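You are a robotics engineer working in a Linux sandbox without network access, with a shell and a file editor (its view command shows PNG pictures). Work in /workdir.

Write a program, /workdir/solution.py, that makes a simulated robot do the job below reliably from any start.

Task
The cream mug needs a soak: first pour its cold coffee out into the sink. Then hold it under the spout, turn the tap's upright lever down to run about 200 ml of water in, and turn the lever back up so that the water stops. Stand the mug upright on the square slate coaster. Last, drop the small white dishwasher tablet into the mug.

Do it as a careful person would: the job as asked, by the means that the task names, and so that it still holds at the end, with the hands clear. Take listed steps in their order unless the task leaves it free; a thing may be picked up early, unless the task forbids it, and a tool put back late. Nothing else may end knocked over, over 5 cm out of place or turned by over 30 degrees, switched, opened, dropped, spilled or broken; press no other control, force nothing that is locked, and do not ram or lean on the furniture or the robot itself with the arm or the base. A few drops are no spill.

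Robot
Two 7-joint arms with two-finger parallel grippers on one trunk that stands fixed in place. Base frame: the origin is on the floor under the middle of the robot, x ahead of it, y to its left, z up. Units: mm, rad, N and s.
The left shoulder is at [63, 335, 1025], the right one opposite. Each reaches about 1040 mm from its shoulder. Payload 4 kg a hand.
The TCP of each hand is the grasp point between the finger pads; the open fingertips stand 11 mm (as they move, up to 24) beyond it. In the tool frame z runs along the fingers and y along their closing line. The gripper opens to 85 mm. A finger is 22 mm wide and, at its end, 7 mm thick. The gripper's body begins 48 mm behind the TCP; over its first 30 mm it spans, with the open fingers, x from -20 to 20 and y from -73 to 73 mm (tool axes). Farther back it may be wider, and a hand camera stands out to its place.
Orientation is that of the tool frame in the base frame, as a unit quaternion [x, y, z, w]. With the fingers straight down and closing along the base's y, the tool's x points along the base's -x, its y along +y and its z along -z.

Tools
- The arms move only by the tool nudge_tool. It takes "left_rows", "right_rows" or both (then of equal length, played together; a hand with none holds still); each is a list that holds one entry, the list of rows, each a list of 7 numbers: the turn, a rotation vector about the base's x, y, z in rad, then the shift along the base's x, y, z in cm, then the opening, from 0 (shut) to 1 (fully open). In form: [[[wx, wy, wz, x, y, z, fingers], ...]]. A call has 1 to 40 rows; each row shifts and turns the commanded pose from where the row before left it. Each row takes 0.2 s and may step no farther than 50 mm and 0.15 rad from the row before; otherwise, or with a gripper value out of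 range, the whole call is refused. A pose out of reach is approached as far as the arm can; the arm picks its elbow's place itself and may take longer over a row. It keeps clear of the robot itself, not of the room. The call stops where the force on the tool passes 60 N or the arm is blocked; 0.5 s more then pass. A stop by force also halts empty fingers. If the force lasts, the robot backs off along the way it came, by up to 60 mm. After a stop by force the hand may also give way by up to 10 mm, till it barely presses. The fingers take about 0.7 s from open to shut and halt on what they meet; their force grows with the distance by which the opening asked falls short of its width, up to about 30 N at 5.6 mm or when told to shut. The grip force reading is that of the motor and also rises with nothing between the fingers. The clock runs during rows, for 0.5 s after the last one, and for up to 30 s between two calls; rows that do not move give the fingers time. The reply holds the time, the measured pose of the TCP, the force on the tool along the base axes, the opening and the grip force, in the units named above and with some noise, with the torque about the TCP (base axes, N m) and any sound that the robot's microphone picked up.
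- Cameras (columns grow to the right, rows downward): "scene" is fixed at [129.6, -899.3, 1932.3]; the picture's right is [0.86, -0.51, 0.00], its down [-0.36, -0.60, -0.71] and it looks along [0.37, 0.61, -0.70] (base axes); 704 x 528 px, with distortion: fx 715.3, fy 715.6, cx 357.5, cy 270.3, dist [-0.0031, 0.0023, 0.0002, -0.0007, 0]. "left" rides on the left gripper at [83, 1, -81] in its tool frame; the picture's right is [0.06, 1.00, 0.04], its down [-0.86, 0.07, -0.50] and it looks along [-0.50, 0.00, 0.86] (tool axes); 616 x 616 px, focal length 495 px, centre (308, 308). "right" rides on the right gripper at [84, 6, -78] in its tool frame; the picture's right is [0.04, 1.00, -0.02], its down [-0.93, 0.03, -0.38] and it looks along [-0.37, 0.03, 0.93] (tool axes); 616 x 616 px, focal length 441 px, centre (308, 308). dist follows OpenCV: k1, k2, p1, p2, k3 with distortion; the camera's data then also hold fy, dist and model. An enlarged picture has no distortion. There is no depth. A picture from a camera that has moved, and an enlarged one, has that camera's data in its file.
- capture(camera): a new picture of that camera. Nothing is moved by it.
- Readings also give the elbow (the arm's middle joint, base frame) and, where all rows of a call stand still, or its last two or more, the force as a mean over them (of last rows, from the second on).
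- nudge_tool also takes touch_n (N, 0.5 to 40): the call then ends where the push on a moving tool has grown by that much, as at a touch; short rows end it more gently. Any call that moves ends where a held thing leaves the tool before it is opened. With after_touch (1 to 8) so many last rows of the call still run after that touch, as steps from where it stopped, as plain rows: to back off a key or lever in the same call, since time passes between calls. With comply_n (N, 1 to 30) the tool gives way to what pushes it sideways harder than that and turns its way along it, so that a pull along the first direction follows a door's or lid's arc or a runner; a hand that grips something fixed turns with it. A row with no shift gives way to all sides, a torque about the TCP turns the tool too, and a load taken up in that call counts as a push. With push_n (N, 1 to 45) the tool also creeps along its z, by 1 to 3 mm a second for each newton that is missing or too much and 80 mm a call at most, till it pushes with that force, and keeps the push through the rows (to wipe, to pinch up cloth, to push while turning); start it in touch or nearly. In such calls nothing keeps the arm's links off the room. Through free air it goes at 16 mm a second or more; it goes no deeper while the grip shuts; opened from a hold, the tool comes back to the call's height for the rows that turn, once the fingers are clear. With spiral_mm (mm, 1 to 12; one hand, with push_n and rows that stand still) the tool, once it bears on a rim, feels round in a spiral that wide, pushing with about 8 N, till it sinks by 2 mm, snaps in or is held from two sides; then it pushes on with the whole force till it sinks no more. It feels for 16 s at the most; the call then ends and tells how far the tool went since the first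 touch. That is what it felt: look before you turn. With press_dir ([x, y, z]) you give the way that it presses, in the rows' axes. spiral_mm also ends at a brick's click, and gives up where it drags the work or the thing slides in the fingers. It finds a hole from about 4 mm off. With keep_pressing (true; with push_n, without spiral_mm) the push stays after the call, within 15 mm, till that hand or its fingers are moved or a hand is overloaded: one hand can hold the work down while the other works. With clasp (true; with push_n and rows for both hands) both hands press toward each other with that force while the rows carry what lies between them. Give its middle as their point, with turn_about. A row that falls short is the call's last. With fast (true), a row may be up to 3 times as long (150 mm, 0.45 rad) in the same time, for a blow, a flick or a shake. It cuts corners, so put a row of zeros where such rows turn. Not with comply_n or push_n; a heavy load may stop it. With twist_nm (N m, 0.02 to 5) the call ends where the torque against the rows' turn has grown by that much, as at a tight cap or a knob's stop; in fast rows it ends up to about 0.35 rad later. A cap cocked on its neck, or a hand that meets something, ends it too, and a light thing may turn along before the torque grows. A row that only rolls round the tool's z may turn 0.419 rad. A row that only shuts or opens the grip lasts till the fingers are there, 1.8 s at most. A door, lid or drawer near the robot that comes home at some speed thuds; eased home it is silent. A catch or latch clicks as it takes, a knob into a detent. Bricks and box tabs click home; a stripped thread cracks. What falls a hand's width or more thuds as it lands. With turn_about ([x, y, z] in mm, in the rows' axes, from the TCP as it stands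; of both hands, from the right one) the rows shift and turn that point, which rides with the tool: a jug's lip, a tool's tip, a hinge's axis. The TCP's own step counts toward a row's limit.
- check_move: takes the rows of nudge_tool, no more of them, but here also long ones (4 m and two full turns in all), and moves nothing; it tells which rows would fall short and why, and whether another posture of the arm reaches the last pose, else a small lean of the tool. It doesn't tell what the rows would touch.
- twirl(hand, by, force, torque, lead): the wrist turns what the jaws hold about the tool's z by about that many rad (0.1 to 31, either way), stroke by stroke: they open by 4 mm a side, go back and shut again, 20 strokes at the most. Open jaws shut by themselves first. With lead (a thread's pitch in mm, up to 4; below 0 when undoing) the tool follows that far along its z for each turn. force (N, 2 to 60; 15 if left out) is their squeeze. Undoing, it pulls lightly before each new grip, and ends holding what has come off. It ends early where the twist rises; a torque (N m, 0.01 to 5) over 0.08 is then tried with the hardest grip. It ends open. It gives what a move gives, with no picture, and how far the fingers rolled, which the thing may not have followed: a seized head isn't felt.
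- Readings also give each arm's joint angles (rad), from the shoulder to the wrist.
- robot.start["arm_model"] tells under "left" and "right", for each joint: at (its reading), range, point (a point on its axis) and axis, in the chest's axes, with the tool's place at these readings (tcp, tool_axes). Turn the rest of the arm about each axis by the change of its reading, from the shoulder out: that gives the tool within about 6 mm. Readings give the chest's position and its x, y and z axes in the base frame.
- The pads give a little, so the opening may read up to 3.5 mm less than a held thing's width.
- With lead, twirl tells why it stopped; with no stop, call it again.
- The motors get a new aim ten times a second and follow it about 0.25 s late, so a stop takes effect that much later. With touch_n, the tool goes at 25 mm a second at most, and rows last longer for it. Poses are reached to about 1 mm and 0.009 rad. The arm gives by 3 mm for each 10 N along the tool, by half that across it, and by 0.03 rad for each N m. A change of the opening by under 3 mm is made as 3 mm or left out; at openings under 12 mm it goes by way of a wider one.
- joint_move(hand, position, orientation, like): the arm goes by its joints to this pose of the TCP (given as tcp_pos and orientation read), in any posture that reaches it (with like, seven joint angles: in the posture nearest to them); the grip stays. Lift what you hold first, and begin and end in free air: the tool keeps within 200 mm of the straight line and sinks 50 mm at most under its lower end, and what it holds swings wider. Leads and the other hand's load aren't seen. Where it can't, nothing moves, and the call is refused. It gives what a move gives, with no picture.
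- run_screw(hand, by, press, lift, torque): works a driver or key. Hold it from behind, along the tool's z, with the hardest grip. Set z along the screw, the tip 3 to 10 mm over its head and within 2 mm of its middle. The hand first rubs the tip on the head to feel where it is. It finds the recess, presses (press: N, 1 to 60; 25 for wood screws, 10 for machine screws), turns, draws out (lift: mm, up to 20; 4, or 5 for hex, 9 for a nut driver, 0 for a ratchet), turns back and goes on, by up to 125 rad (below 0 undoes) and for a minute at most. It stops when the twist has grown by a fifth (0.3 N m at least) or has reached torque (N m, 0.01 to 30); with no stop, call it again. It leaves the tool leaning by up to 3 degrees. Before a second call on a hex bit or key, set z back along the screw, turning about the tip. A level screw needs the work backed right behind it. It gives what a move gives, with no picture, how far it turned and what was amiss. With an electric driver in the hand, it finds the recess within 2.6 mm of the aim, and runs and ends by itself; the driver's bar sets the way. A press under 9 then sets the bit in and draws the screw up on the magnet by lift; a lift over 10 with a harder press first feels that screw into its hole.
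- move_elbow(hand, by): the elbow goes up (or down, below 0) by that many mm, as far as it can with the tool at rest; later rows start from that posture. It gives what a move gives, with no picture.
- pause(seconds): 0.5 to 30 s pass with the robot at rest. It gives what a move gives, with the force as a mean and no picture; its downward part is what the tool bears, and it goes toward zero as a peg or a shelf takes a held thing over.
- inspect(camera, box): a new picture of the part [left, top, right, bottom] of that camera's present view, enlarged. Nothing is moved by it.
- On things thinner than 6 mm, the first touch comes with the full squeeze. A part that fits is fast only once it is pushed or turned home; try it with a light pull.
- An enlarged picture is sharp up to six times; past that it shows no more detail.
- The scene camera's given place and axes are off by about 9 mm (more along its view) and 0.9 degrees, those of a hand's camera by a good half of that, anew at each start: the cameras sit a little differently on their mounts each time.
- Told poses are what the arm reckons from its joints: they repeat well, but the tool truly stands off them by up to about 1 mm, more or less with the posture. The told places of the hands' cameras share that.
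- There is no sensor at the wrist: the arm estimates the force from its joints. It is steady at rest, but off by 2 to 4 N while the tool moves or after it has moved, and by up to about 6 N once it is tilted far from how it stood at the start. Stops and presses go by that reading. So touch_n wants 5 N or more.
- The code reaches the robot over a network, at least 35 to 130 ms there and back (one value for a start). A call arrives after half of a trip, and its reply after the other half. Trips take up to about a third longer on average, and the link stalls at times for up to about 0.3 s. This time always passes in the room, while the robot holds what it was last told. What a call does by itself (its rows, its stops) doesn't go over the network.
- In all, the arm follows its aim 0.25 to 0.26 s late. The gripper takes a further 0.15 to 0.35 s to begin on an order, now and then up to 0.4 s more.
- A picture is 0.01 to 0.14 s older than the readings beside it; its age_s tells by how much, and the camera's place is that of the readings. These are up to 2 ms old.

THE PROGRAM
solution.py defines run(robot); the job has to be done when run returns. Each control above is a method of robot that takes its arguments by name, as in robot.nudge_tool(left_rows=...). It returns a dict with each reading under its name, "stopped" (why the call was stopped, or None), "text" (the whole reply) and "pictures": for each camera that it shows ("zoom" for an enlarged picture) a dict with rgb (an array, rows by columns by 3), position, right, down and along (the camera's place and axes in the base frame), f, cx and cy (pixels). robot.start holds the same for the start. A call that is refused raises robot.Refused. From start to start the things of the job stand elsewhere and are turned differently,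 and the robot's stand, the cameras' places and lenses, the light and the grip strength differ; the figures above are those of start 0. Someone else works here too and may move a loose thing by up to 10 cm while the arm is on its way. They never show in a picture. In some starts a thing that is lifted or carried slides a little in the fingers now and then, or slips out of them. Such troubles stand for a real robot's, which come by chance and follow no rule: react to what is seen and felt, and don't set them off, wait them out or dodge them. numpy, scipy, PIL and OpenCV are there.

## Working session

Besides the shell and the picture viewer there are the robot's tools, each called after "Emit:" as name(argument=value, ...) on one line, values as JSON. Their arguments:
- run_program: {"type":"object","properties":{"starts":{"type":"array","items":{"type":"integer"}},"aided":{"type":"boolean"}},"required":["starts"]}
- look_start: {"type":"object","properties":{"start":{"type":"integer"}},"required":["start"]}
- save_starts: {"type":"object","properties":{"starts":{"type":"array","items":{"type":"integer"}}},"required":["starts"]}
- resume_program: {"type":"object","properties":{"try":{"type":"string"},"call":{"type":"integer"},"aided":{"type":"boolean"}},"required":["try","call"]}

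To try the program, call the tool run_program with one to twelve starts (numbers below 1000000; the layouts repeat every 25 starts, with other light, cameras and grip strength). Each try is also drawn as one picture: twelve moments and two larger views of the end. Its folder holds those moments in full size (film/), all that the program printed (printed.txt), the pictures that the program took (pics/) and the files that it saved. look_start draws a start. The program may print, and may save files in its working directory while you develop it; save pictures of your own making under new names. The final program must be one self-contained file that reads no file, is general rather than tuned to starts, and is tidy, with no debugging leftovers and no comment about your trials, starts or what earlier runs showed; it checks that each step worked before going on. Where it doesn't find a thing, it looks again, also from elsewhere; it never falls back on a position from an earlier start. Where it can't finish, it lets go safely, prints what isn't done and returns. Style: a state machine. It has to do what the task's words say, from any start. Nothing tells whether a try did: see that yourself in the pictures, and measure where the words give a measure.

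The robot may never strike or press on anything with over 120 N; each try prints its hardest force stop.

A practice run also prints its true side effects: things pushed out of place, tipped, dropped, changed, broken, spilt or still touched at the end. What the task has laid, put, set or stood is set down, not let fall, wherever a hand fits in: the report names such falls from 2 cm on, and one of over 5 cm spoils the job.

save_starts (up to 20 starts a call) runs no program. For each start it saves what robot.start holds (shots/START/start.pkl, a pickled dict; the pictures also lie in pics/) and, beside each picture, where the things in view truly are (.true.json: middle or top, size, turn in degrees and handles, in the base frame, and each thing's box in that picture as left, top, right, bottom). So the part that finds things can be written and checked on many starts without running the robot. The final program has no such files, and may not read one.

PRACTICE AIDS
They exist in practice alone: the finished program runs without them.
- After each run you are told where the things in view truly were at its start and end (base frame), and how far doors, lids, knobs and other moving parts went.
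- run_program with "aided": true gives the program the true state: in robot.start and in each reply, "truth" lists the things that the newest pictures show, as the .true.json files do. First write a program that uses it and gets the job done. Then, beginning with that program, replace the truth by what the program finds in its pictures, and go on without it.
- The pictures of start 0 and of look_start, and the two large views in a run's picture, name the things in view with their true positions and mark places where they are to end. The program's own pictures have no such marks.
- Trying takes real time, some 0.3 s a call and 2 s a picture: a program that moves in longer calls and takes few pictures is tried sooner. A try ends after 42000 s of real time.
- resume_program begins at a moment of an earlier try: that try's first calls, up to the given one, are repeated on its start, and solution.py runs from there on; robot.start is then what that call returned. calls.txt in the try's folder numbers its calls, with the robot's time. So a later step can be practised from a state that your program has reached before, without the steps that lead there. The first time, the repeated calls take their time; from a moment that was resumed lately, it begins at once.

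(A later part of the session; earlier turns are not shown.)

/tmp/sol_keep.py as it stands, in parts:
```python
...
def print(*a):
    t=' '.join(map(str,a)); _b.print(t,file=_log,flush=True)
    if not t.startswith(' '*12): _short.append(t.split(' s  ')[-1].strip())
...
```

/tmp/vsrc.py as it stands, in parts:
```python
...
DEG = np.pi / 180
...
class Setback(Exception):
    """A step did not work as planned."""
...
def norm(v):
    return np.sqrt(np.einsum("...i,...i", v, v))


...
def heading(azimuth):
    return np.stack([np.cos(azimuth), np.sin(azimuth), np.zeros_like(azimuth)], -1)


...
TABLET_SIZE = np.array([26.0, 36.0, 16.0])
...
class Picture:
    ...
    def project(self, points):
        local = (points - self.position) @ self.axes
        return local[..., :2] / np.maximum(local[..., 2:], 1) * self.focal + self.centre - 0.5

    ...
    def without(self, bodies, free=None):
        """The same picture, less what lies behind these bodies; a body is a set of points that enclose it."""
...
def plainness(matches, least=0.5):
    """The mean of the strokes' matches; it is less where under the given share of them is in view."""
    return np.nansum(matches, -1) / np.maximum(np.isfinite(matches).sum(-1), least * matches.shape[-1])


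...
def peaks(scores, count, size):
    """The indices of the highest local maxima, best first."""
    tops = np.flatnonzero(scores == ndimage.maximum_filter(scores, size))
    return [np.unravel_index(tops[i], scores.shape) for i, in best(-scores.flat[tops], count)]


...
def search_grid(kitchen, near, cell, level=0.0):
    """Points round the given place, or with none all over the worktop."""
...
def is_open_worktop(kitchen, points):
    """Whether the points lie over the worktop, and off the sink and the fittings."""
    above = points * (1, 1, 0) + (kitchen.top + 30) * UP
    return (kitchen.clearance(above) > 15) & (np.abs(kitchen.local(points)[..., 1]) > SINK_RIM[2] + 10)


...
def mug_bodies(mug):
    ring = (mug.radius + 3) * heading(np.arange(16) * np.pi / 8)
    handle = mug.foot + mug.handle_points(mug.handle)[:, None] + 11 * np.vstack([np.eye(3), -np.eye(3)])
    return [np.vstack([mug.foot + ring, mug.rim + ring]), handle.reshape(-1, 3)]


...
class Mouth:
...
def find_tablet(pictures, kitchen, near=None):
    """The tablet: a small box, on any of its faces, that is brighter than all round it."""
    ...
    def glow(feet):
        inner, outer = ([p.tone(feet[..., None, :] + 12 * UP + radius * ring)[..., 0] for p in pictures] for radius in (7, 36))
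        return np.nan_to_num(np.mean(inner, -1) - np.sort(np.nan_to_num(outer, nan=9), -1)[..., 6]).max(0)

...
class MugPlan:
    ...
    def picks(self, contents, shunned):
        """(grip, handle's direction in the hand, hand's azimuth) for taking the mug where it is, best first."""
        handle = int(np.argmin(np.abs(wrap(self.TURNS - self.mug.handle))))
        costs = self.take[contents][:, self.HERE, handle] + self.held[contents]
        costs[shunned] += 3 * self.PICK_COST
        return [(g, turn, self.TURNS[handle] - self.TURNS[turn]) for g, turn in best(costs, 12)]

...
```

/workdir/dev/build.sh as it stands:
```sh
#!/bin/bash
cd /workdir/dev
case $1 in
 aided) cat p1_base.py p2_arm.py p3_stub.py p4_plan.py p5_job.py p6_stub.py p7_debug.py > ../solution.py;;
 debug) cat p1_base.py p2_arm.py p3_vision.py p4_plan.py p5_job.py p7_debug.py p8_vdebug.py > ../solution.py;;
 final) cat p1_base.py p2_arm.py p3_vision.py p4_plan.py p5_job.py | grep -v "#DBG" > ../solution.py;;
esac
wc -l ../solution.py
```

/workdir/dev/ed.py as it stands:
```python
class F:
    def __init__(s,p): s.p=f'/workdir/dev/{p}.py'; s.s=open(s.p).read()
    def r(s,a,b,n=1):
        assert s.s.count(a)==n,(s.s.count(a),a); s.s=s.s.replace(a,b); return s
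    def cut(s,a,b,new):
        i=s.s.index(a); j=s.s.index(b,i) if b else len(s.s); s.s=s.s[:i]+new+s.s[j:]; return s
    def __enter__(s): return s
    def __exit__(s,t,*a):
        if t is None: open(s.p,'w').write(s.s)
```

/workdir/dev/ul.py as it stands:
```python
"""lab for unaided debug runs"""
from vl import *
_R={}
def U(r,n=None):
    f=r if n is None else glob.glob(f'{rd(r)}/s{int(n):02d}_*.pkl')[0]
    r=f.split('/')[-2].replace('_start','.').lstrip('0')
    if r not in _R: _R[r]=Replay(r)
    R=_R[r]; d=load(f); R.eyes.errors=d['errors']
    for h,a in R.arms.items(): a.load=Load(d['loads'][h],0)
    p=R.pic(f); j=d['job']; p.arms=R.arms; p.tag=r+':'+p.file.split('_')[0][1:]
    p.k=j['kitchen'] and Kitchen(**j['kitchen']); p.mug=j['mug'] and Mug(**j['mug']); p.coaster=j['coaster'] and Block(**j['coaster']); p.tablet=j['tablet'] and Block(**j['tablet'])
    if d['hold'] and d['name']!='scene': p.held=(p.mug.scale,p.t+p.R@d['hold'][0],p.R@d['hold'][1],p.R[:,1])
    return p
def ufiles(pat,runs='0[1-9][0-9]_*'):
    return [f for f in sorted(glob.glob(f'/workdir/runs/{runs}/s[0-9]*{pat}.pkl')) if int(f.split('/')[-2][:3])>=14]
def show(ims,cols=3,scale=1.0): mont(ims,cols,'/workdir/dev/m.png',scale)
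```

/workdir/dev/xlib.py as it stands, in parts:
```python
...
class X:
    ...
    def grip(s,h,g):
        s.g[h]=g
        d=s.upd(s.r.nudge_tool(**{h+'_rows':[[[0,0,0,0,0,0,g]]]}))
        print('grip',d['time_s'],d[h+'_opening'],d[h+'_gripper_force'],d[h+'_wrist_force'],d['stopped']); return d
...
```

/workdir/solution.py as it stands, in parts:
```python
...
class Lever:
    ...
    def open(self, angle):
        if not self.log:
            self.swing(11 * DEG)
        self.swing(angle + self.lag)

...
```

View /workdir/dev/m.png

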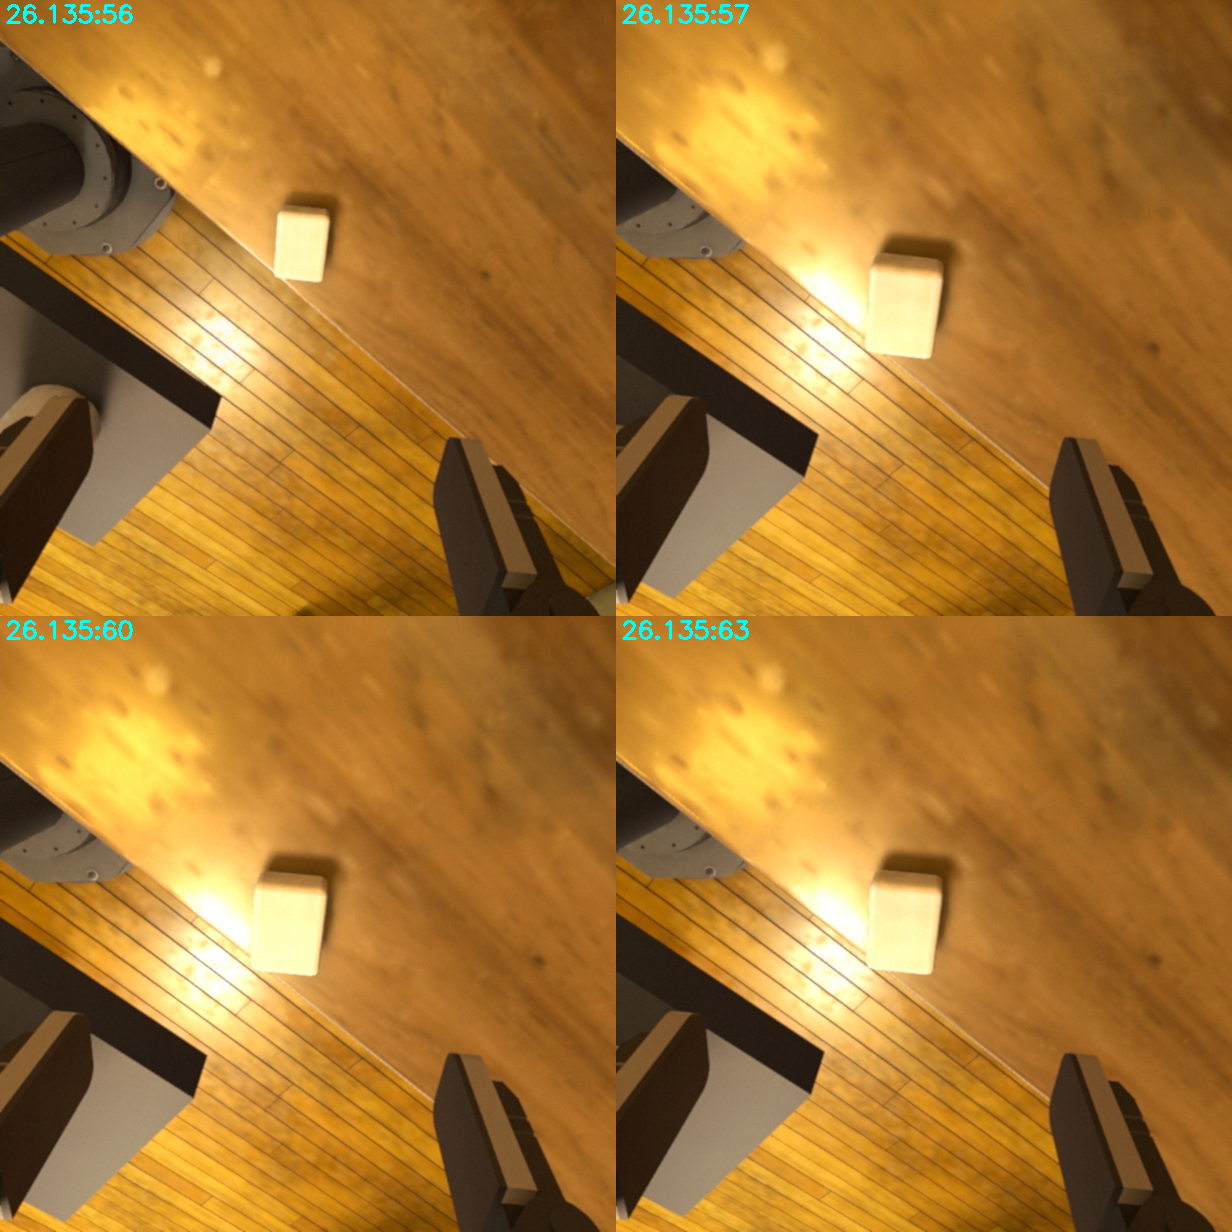

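```bash
cd /workdir/dev && python3 - <<'EOF'
from ed import F
with F('p1_base') as f:
    f.r("from contextlib import suppress\n","from collections import Counter\nfrom contextlib import suppress\n")
with F('p3_vision') as f:
    f.r('''    found = []
    for index in peaks(glow(grid) * is_open_worktop(kitchen, grid), 2 if near else 8, 9):
        if glow(grid[index]) < 0.3:
            break
        for face in range(3):
            size = np.roll(TABLET_SIZE, face) * kitchen.scale
            places = grid[index] + (search_grid(kitchen, grid[index], 5) - grid[index]) / 2.5
''','''    bright = [grid[index] for index in peaks(glow(grid) * is_open_worktop(kitchen, grid), 2 if near else 8, 9)]
    feet, found = [foot for foot in bright if glow(foot) > 0.3], []
    if near and glow(grid.mean((0, 1))) > 0.05:     # glare may outshine it
        feet.append(grid.mean((0, 1)))
    for foot in feet:
        for face in range(3):
            size = np.roll(TABLET_SIZE, face) * kitchen.scale
            places = foot + (search_grid(kitchen, foot, 5) - foot) / 2.5
''')
with F('p4_plan') as f:
    f.r('''    def picks(self, contents, shunned):''','''    def picks(self, contents, penalties):''')
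    f.r('''        costs[shunned] += 3 * self.PICK_COST
''','''        costs += [[penalties[grip]] for grip in range(len(self.grips))]
''')
with F('p5_job') as f:
    f.r('''        self.shunned = []                   # grips with which the arm got nowhere
''','''        self.mug_penalties = Counter()      # added costs of the grips that served badly, so that others are tried
        self.tablet_penalties = Counter()   # the same, by the hand's pitch
''')
    f.r("self.plan.picks(self.contents, self.shunned)","self.plan.picks(self.contents, self.mug_penalties)")
    f.r('''                print("          the mug is not as it was seen before")
''','''                print("          the mug is not as it was seen before")
                self.mug_penalties[grip] += 0.1 if self.mug else 0.5
''')
    f.r('''            self.shunned += [grip] if width > 2 * self.mug.radius else []
''','''            self.mug_penalties[grip] += 1
''')
    f.r('''            raise Setback("the hand met something on its way round the mug")
''','''            self.mug_penalties[grip] += 1
            raise Setback("the hand met something on its way round the mug")
''')
    f.r("        self.shunned.append(hold.grip)\n","        self.mug_penalties[hold.grip] += 4.5\n")
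    f.r('''            costs += onward + 0.5 * np.cos(grips[:, 4]) + widths / 60 + (skews / (12 * DEG)) ** 2
''','''            costs += onward + 0.5 * np.cos(grips[:, 4]) + widths / 60 + (skews / (12 * DEG)) ** 2
            costs += [self.tablet_penalties[pitch] for pitch in grips[:, 4]]
''')
    f.r('''                print("          the tablet is not where it was seen before")
''','''                print("          the tablet is not where it was seen before")
                self.tablet_penalties[grip[4]] += 0.05 if self.tablet else 0.2
''')
    f.r('''                raise Setback("the hand met something on its way round the tablet")
''','''                self.tablet_penalties[grip[4]] += 0.2
                raise Setback("the hand met something on its way round the tablet")
''')
    f.r("np.clip(spare / 12, 0.4, 2)","np.clip(spare / 20, 0.4, 2)")
EOF
./build.sh debug; grep -n "shunned\|picks(" *.py | grep -v "^p[45]" | head; cat > t9.py <<'EOF'
from ul import *
# every close/hover tablet look: find with the known place, and with a decoy place 60 mm off on the bare worktop
import ul
bad=0
fs=[f for f in ufiles('_pick_tablet') if int(f.split('/')[-2][:3])>=22]
for f in fs[int(sys.argv[1])::2]:
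    p=U(f); 
    if not p.tablet: continue
    q=p.without(mug_bodies(p.mug))
    t=find_tablet([q],p.k,p.tablet)
    out=[]
    for a in (0,2,4):
        d=replace(p.tablet,top=p.tablet.top+75*heading(float(a))); x=find_tablet([q],p.k,d)
        out.append(x and round(float(norm(x.top-p.tablet.top))))
    if not t or norm(t.top-p.tablet.top)>5 or any(out): print(p.tag,t and (t.top-p.tablet.top).round(),out,flush=True)
print(len(fs))
EOF
(python3 t9.py 0 > /tmp/a.txt 2>&1 & python3 t9.py 1 > /tmp/b.txt 2>&1; wait); cat /tmp/a.txt /tmp/b.txt
```

```text
2572 ../solution.py
e2.py:55:    f.r("for _, arm, grip, _ in self.tablet_picks(self.tablet):","for _, arm, grip, width in self.tablet_picks():")
e2.py:64:    f.r("def tablet_picks(self, tablet, hands=HANDS):","def tablet_picks(self):")
mc.py:13:            J.mug=replace(J.mug,foot=J.coaster.top,handle=k.yaw); ok=len(J.tablet_picks())
mc.py:15:            ok=len(MugPlan(J.arms,J.mug,J.coaster,J.obstacles(without=[J.mug])).picks(Contents.SLOPS,[]))
t1.py:3:for c,a,p,w in J.tablet_picks(): print(round(c,1),a.name,round(wrap(p[3]-k.yaw)/DEG),round(p[4]/DEG),round(w))
24.122:63 None [None, None, None]
25.130:41 [ 3.  5. -0.] [None, None, None]
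26.137:44 None [None, None, None]
91
23.105:50 None [None, None, 71]
23.116:42 [ 0.  0. -0.] [111, None, None]
24.126:66 [ 1. -5. -0.] [None, None, None]
24.126:69 None [None, None, None]
26.135:63 [ 8.  2. 10.] [None, None, None]
91
```

```bash
cd /workdir/dev && python3 - <<'EOF'
from ed import F
with F('p3_vision') as f:
    f.r('''                found.append((np.nansum(matches - 0.4), plainness(matches, 0.5).max(), box))
''','''                as_before = near is not None and near.size[2] == size[2]
                found.append((np.nansum(matches - 0.4) + 2 * as_before, plainness(matches, 0.5).max(), box))
''')
EOF
sed -i 's/picks(Contents.SLOPS,\[\])/picks(Contents.SLOPS,Counter())/' mc.py; ./build.sh debug; python3 - <<'EOF'
import sys; sys.path.insert(0,'/workdir/dev')
from ul import *
p=U('26.135',63); print(find_tablet([p],p.k,p.tablet).top-p.tablet.top)
p=U('23.116',42); d=replace(p.tablet,top=p.tablet.top+75*heading(0.)); x=find_tablet([p.without(mug_bodies(p.mug))],p.k,d)
im=cv2.cvtColor(p.rgb,cv2.COLOR_RGB2BGR); cv2.circle(im,tuple(p.project(x.top).astype(int)),12,(0,0,255),2); print(x); show([im],1,1.0)
EOF
```

```text
2573 ../solution.py
[-0.6  0.1  0. ]
Block(top=array([1012.1,   71.9,  922.9]), yaw=np.float64(1.5436420409038816), size=array([36.3, 16.1, 26.2]))
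```

View /workdir/dev/m.png

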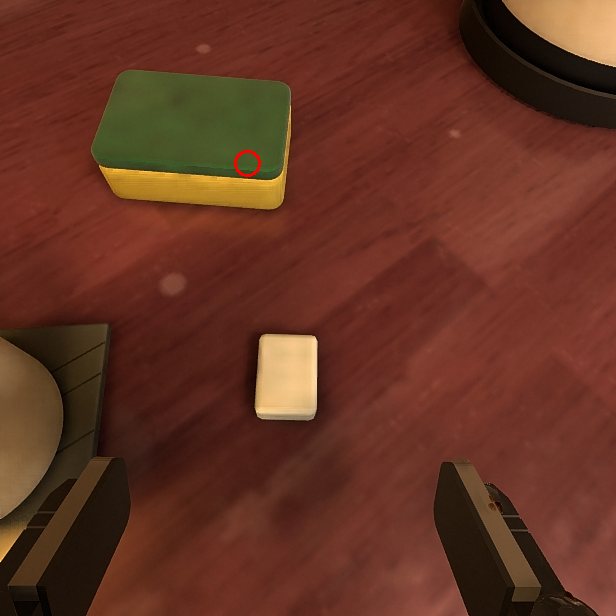

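```bash
cd /workdir/dev && sed -n '/^def behind_mug/,/^def box_outline/p;/^def post_bodies/,$p' p3_vision.py; cat build.sh
```

```text
def behind_mug(points, foot, scale, picture):
    """Whether the body of a standing mug hides the points."""
    start, sight = points - foot, picture.position - points
    nearest = -(start * sight)[..., :2].sum(-1) / np.maximum(norm(sight[..., :2]) ** 2, 1)
    at_rim = np.maximum((Mug.HEIGHT * scale - start[..., 2]) / sight[..., 2], 0)
    return norm((start + sight * np.clip(nearest, 0, at_rim)[..., None])[..., :2]) < (Mug.RADIUS - 0.5) * scale


def lip_outline(rims, axes, scale, picture, count):
    """The plain edges of a mug's lip: its outer side where the body doesn't lie behind it, else its inner side."""
    ring, bead = ring_strokes(count) @ axes.T, scale * Mug.BEAD
    lip = rims[..., None, None, :] + scale * Mug.LIP * ring - bead * axes[:, 2]
    facing = (ring * unit(picture.position - lip)).sum(-1).mean(-1)
    return hide(tube_strokes(lip, bead, picture), np.concatenate([facing > 0, facing < 0.1], -1))


def mug_outline(feet, scale, picture, count=40):
    """The bodies of mugs that stand on any array of places."""
    lip = lip_outline(feet + Mug.HEIGHT * scale * UP, np.eye(3), scale, picture, count)
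    feet = feet[..., None, None, :]
    axis = feet + scale * path_strokes(np.outer((6, Mug.HEIGHT - 6), UP), count // 5)
    wall = np.concatenate([tube_strokes(axis, Mug.RADIUS * scale, picture),
                           feet + 4.5 * UP + Mug.RADIUS * scale * ring_strokes(count)], -3)
    return np.concatenate([lip, hide(wall, behind_mug(wall, feet, scale, picture)[..., 0])], -3)


def mug_bodies(mug):
    ring = (mug.radius + 3) * heading(np.arange(16) * np.pi / 8)
    handle = mug.foot + mug.handle_points(mug.handle)[:, None] + 11 * np.vstack([np.eye(3), -np.eye(3)])
    return [np.vstack([mug.foot + ring, mug.rim + ring]), handle.reshape(-1, 3)]


def mug_tone(mug, picture):
    return median(picture.tone(mug.rim + 37 * mug.scale * heading(np.arange(24) * np.pi / 12)))


def find_handle(pictures, mug, trust):
    turns = np.arange(0, 360, 3) * DEG
    middles = mug.foot + path_strokes(mug.handle_points(turns), 4)
    scores = 0.005 * np.cos(turns - mug.handle) + trust * np.exp(-(wrap(turns - mug.handle) / (14 * DEG)) ** 2)
    for picture in pictures:
        sides = tube_strokes(middles, 6 * mug.scale, picture)
        sides = hide(sides, behind_mug(sides.mean(-2), mug.foot, mug.scale, picture))
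        matches = picture.match(sides, picture.slack(2, mug.rim))
        points = middles.mean(-2)
        darker = mug_tone(mug, picture)[0] - picture.tone(points)[..., 0]
        darker[behind_mug(points, mug.foot, mug.scale, picture)] = np.nan
        scores += np.nan_to_num(matches - 0.35).mean(-1) - np.nan_to_num(np.clip(darker - 0.4, 0, 0.5)).mean(-1)
    return turns[np.argmax(ndimage.gaussian_filter1d(scores, 0.8, mode="wrap"))]


def find_mug(pictures, kitchen, near=None):
    """The standing mug, close to where it was or else anywhere on the worktop or in the bowl; or None."""
    scale, cell, found = kitchen.scale, 3 if near else 6, []
    feet = search_grid(kitchen, near and near.foot, cell)
    if not near:
        feet[np.all(np.abs(kitchen.local(feet)[..., :2]) < Kitchen.BOWL_HALF, -1), 2] -= Kitchen.BOWL_DEPTH * scale
    scores = evidence(pictures, lambda seen, p: mug_outline(feet[seen], scale, p, 15), feet + 70 * UP, cell)
    for index in peaks(scores, 2 if near else 6, 5):
        tries = feet[index] + combinations(*[np.linspace(-4, 4, 7)] * 2, np.linspace(-3, 3, 5)).T
        fits = evidence(pictures, lambda seen, p: mug_outline(tries[seen], scale, p), tries + 70 * UP, 1.3)
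        foot = fit(pictures, lambda foot, p: mug_outline(foot, scale, p), feet[index], (10, 10, 1.5), (4, 3, 2),
                   tries[np.argmax(fits - 0.0005 * (tries - feet[index])[:, 2] ** 2)])
        matches = np.array([p.match(mug_outline(foot, scale, p), max(p.slack(1, foot), 2)) for p in pictures])
        found.append((np.nansum(matches - 0.45), plainness(matches, 0.27).max(), foot))
    _, plain, foot = max(found, key=lambda entry: entry[0])
    note('mug', bool(near), [(round(a), round(float(b), 2), kitchen.local(c).round()) for a, b, c in sorted(found, key=lambda e: -e[0])[:2]]) #DBG
    if plain < (0.55 if near else 0.62):
        return None
    mug = Mug(foot, near.handle if near else azimuth_of(foot - pictures[0].position), scale)
    mug.handle = find_handle(pictures, mug, 0.2 if near and norm(foot - near.foot) < 15 else 0.0)
    return mug


@dataclass
class Inside:
    """What a look into the mug shows."""
    rim: np.ndarray
    axis: np.ndarray
    volume: float = None    # in ml; None if neither a liquid's edge nor the floor's is plain
    is_dark: bool = False


def level_outline(rim, axes, scale, heights, picture):
    """The edges of liquids that stand so high over the mug's foot, as far as its mouth shows them."""
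    heights, axis = np.asarray(heights)[..., None, None, None], axes[:, 2]
    ring = (Mug.BORE + (heights - 40) / 70) * ring_strokes(72) @ axes.T
    edge = scale * (ring + axis * (heights - Mug.HEIGHT - (heights > Mug.FLOOR + 4) * ring[..., 2:] / axis[2]))
    sight = picture.position - rim - edge
    at_mouth = edge - sight * (edge @ axis / (sight @ axis))[..., None]
    return hide(rim + edge, norm(at_mouth).max(-1) > scale * Mug.BORE)


class Mouth:
    """A mug's mouth in a picture. Its `values` are a shift and two tilts from where it is thought to be, and a level."""
    HEIGHTS = np.arange(Mug.FLOOR - 3, Mug.HEIGHT - 8)

    def __init__(self, picture, scale, rim, axis, across):
        side = unit(np.cross(across, axis))
        self.picture, self.scale, self.rim, self.slack = picture, scale, rim, picture.slack(1, rim)
        self.axes = np.column_stack([side, np.cross(axis, side), axis])

    def place(self, shifts, tilts):
        return self.rim + shifts @ self.axes.T, self.axes @ rotation((*tilts, 0)), self.scale

    def lip(self, values, _=None):
        return lip_outline(*self.place(values[:3], values[3:5]), self.picture, 64)

    def level(self, values, heights):
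        return level_outline(*self.place(values[:3], values[3:5]), heights, self.picture)

    def lip_score(self, lips, slack):
        return plainness(self.picture.match(lips, slack), 0.17)

    def level_scores(self, values):
        return plainness(self.picture.match(self.level(values, self.HEIGHTS), min(self.slack, 4)), 0.3)

    def search(self, ranges, tilts):
        """The shift within these ranges, and the tilt among these, that show the lip best."""
        shifts = combinations(*ranges).T
        scores = np.array([self.lip_score(lip_outline(*self.place(shifts, (0, tilt)), self.picture, 32), self.slack)
                           - 0.003 * norm(shifts) - 0.2 * abs(tilt) for tilt in tilts])
        i, j = np.unravel_index(np.argmax(scores), scores.shape)
        return np.array([*shifts[j], 0, tilts[i]])

    def tilted(self, values, tilt):
        """The lip fitted anew with another tilt."""
        far = self.scale * Mug.LIP * np.array([1.0, 0, 0])
        shift = values[:3] + (rotation((0, values[4], 0)) - rotation((0, tilt, 0))) @ far
        return fit([self.picture], self.lip, (*shift, 0, tilt), (3, 1, 3, 0.01, 1e-4), (8, 5, 3))

    def slipped(self):
        """Where a held mug has slid and tilted to. The lip's far side alone tells a tilt poorly, so the level helps."""
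        found = self.search((np.arange(-24, 25, 1.5), (-1.5, 0, 1.5), np.arange(-48, 10, 2)), (-12 * DEG, 0, 12 * DEG))
        tries = [self.tilted(found, found[4])]
        for step in (-2 * DEG, 2 * DEG):
            values = tries[0]
            for tilt in np.arange(found[4] + step, 12.5 * step, step):
                values = self.tilted(values, tilt)
                tries.append(values)
        return max(tries, key=lambda values: self.lip_score(self.lip(values), 3) + self.level_scores(values).max()
                   - 0.002 * norm(values[:3]) - 0.5 * abs(values[4]))

    def inside(self, values, spread, reaches):
        """Finds the level in a mug whose lip lies about at these values."""
        rim, axes, _ = self.place(values[:3], values[3:5])
        if self.lip_score(self.lip(values), 3) < 0.4:
            note('no lip') #DBG
            return Inside(self.rim, self.axes[:, 2])
        scores = self.level_scores(values)
        if scores.max() < 0.35:
            note('no level') #DBG
            return Inside(rim, axes[:, 2])
        # Under water the floor's edge shows too, and seems raised: the liquid's edge is the highest plain one.
        height = max(self.HEIGHTS[i] for i, in peaks(scores, 3, 9) if scores[i] >= 0.8 * scores.max())
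        values = fit([self.picture], lambda values, _: np.concatenate([self.lip(values), self.level(values, values[5])]),
                     (*values, height), spread, reaches)
        rim, axes, _ = self.place(values[:3], values[3:5])
        edge, middle = self.level(values, values[5]).mean(1), rim + self.scale * (values[5] - Mug.HEIGHT) * axes[:, 2]
        darkness = median(self.picture.tone(edge + 5 * UP) - self.picture.tone(0.85 * edge + 0.15 * middle))[0]
        volume = max(values[5] - Mug.FLOOR, 0) * np.pi * Mug.BORE ** 2 * self.scale ** 3 / 1000
        note('inside', round(self.lip_score(self.lip(values), 3), 2), round(scores.max(), 2), values[:3], values[3:5] / DEG, round(volume), round(darkness, 2)); Mouth.dbg = [self.lip(values), self.level(values, values[5])] #DBG
        return Inside(rim, axes[:, 2], volume, darkness > 0.5)


def look_into_standing(picture, mug):
    mouth, spread = Mouth(picture, mug.scale, mug.rim, UP, picture.axes[:, 0]), (1.5, 1.5, 1.5, 0.002, 0.002, 2)
    values = fit([picture], mouth.lip, mouth.search([np.linspace(-2, 2, 5)] * 3, [0]), spread[:5], (3, 2))
    return mouth.inside(values, spread, (2, 2))


def look_into_held(picture, scale, rim, axis, across):
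    """A held mug can slide between the pads and tilt about their line, `across`."""
    mouth = Mouth(picture.without([], picture.whole), scale, rim, axis, across)
    return mouth.inside(mouth.slipped(), (2, 0.7, 2, 0.01, 0.02, 2), (5, 4, 3))


def box_outline(tops, yaws, size, picture, parts):
def post_bodies(posts, kitchen):
    rings = [top + radius * heading(np.arange(16) * np.pi / 8) for top, radius in posts]
    return [np.vstack([ring, ring * (1, 1, 0) + kitchen.top * UP]) for ring in rings]


def find_kettle(pictures, kitchen):
    """The middle of the kettle's top, or None: a pale body on a black round base."""
    feet = search_grid(kitchen, None, 8)[..., None, :]
    scores = 0
    for picture in pictures:
        ring = heading(azimuth_of(picture.position - feet) + np.linspace(-1.2, 1.2, 13))
        worktop, base, body = (picture.tone(feet + kitchen.scale * (radius * ring + height * UP))[..., 0]
                               for radius, height in ((102, 0), (88, 14), (80, 50)))
        scores = scores + np.nan_to_num(np.minimum(np.clip(body - base, -1, 1), 3 * (worktop - base) + 0.3) - 0.4).mean(-1)
    index = np.unravel_index(np.argmax(scores), scores.shape)
    return feet[index][0] + 225 * UP if scores[index] > 0.3 else None


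def find_clutter(pictures, kitchen):
    """Posts that cover the kettle and whatever else that is pale or green lies beside the sink."""
    kettle = find_kettle(pictures, kitchen)
    posts = [] if kettle is None else [(kettle, 122.0)]
    cell = 5
    grid, odd = search_grid(kitchen, None, cell, 20.0), []
    for picture in pictures:
        tones = picture.without(post_bodies([(top, 96) for top, _ in posts], kitchen)).tone(grid)
        odd.append(np.maximum(tones[..., 0] - median(tones[..., 0], None) - 0.55, -0.1 - tones[..., 1]))
    covered = ndimage.binary_closing((np.fmin.reduce(odd) > 0) & is_open_worktop(kitchen, grid), iterations=2)
    depth = cell * ndimage.distance_transform_edt(covered)
    depth *= ndimage.binary_propagation(depth > 25, mask=depth > 10)
    while depth.max() > 0 and len(posts) < 16:
        index = np.unravel_index(np.argmax(depth), depth.shape)
        posts.append((grid[index] + 12 * UP, depth[index] + 12))
        depth[norm(grid - grid[index]) < depth[index] + 8] = 0
    return posts


# The lever

def lever_rods(kitchen, angles):
    """Strokes along the middle of the lever's rod, for each of these angles."""
    pivot = kitchen.point(Kitchen.LEVER_PIVOT)
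    rod = path_strokes(kitchen.point(Kitchen.LEVER_ROD) - pivot, 24)
    return pivot + np.array([rod @ rotation(-angle * kitchen.axes[:, 1]).T for angle in angles])


def find_lever(pictures, kitchen, most_angle):
    """The lever's shift from where the kitchen has it and its angle, or None. Chrome shows streaks along the rod."""
    offsets, angles = np.linspace(-6, 6, 25), np.arange(0, most_angle + 1e-6, DEG / 2)
    shifts = np.outer(offsets, pictures[-1].axes[:, 0])
    rods = lever_rods(kitchen, angles) + shifts[:, None, None, None]
    inner, outer = (np.mean([plainness(p.match(tube_strokes(rods, radius, p), 2)) for p in pictures for radius in radii], 0)
                    for radii in ((1, 3, 4, 5), (7, 8, 9)))
    scores = inner - 0.7 * outer - 0.002 * offsets[:, None] ** 2
    i, j = np.unravel_index(np.argmax(scores), scores.shape)
    return (shifts[i], angles[j]) if scores.max() > 0.22 else None


def lever_turn(before, after, kitchen):
    """By how much the lever has turned between two pictures from about the same place."""
    def pattern(picture, angles):
        points = lever_rods(kitchen, angles)[..., None, :] + np.outer(np.linspace(-8, 8, 49), picture.axes[:, 0])
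        tones = picture.sample(picture.tones, picture.project(points))
        return unit((tones - tones.mean(-2, keepdims=True)).reshape(len(angles), -1))

    angles = np.arange(-2, 30, 0.1) * DEG
    return angles[np.argmax(pattern(after, angles) @ pattern(before, [0.0])[0])]


#!/bin/bash
cd /workdir/dev
case $1 in
 aided) cat p1_base.py p2_arm.py p3_stub.py p4_plan.py p5_job.py p6_stub.py p7_debug.py > ../solution.py;;
 debug) cat p1_base.py p2_arm.py p3_vision.py p4_plan.py p5_job.py p7_debug.py p8_vdebug.py > ../solution.py;;
 final) cat p1_base.py p2_arm.py p3_vision.py p4_plan.py p5_job.py | grep -v "#DBG" > ../solution.py;;
esac
wc -l ../solution.py
```

```bash
cd /workdir/dev && ./build.sh final && awk 'length>120{print FILENAME": "FNR": "length": "$0}' ../solution.py; python3 -m pyflakes ../solution.py 2>&1 | head; python3 - <<'EOF'
import ast,re,collections
src=open('/workdir/solution.py').read(); t=ast.parse(src)
names=set()
for n in ast.walk(t):
    if isinstance(n,(ast.FunctionDef,ast.ClassDef)): names.add(n.name)
    if isinstance(n,ast.Name) and isinstance(n.ctx,ast.Store) and n.id.isupper(): names.add(n.id)
    if isinstance(n,ast.Attribute) and isinstance(n.ctx,ast.Store): names.add(n.attr)
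for n in sorted(names):
    if len(re.findall(r'\b'+n+r'\b',src))<2: print('unused',n)
for f in ast.walk(t):
    if isinstance(f,ast.FunctionDef):
        loads={n.id for n in ast.walk(f) if isinstance(n,ast.Name) and isinstance(n.ctx,ast.Load)}
        st={n.id for n in ast.walk(f) if isinstance(n,ast.Name) and isinstance(n.ctx,ast.Store)}|{a.arg for a in f.args.args}
        u=st-loads-{'_','self'}
        if u: print(f.name,u)
EOF
```

```text
2508 ../solution.py
../solution.py: 399: 124:         pose = make_pose(self.shoulder + self.UPPER * (np.sin(lean) * heading(bearing) + np.cos(lean) * UP), bearing, pitch)
../solution.py: 498: 121:         shifts = length[:, None] * (heading(pose[3] + np.pi + turn) * np.cos(rise)[:, None] + UP * np.sin(rise)[:, None])
../solution.py: 906: 123:     grid = np.stack(np.meshgrid(np.arange(200, 1400, cell), np.arange(-800, 800, cell), Kitchen.HEIGHT, indexing="ij"), -1)
../solution.py: 911: 123:             (grid + np.outer((-3, 3), np.eye(3)[axis])) @ rotation(UP * yaw).T, 2), nan=0.2), 50, axis) for axis in (0, 1)]
../solution.py: 987: 123:         values = max(fits, key=lambda values: sum(plainness(p.match(outline(values, p), 1), 0.3) for p in pictures + bare))
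../solution.py: 1127: 121:     """A mug's mouth in a picture. Its `values` are a shift and two tilts from where it is thought to be, and a level."""
../solution.py: 1186: 121:         values = fit([self.picture], lambda values, _: np.concatenate([self.lip(values), self.level(values, values[5])]),
../solution.py: 1229: 122:         yield box, np.array([p.match(box_outline(box.top, box.yaw, size, p, 8), p.slack(0.9, box.top)) for p in pictures])
../solution.py: 1258: 127:         inner, outer = ([p.tone(feet[..., None, :] + 12 * UP + radius * ring)[..., 0] for p in pictures] for radius in (7, 36))
../solution.py: 1303: 123:         scores = scores + np.nan_to_num(np.minimum(np.clip(body - base, -1, 1), 3 * (worktop - base) + 0.3) - 0.4).mean(-1)
../solution.py: 1341: 124:     inner, outer = (np.mean([plainness(p.match(tube_strokes(rods, radius, p), 2)) for p in pictures for radius in radii], 0)
../solution.py: 1833: 123:         goals = [pose] + [make_pose(np.append((arm.shoulder + radius * heading(bearing))[:2], pose[2]), arm.pose[3], pitch)
../solution.py: 1835: 121:         paths = (arm.route(goal, self.obstacles(arm), thorough=thorough) for goal in goals for thorough in (False, True))
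python3.13: No module named pyflakes
unused carry_mug
unused check_mug
unused drop_tablet
unused fill_standing
unused pick_mug
unused pick_tablet
unused recover
unused set_down
unused survey
```

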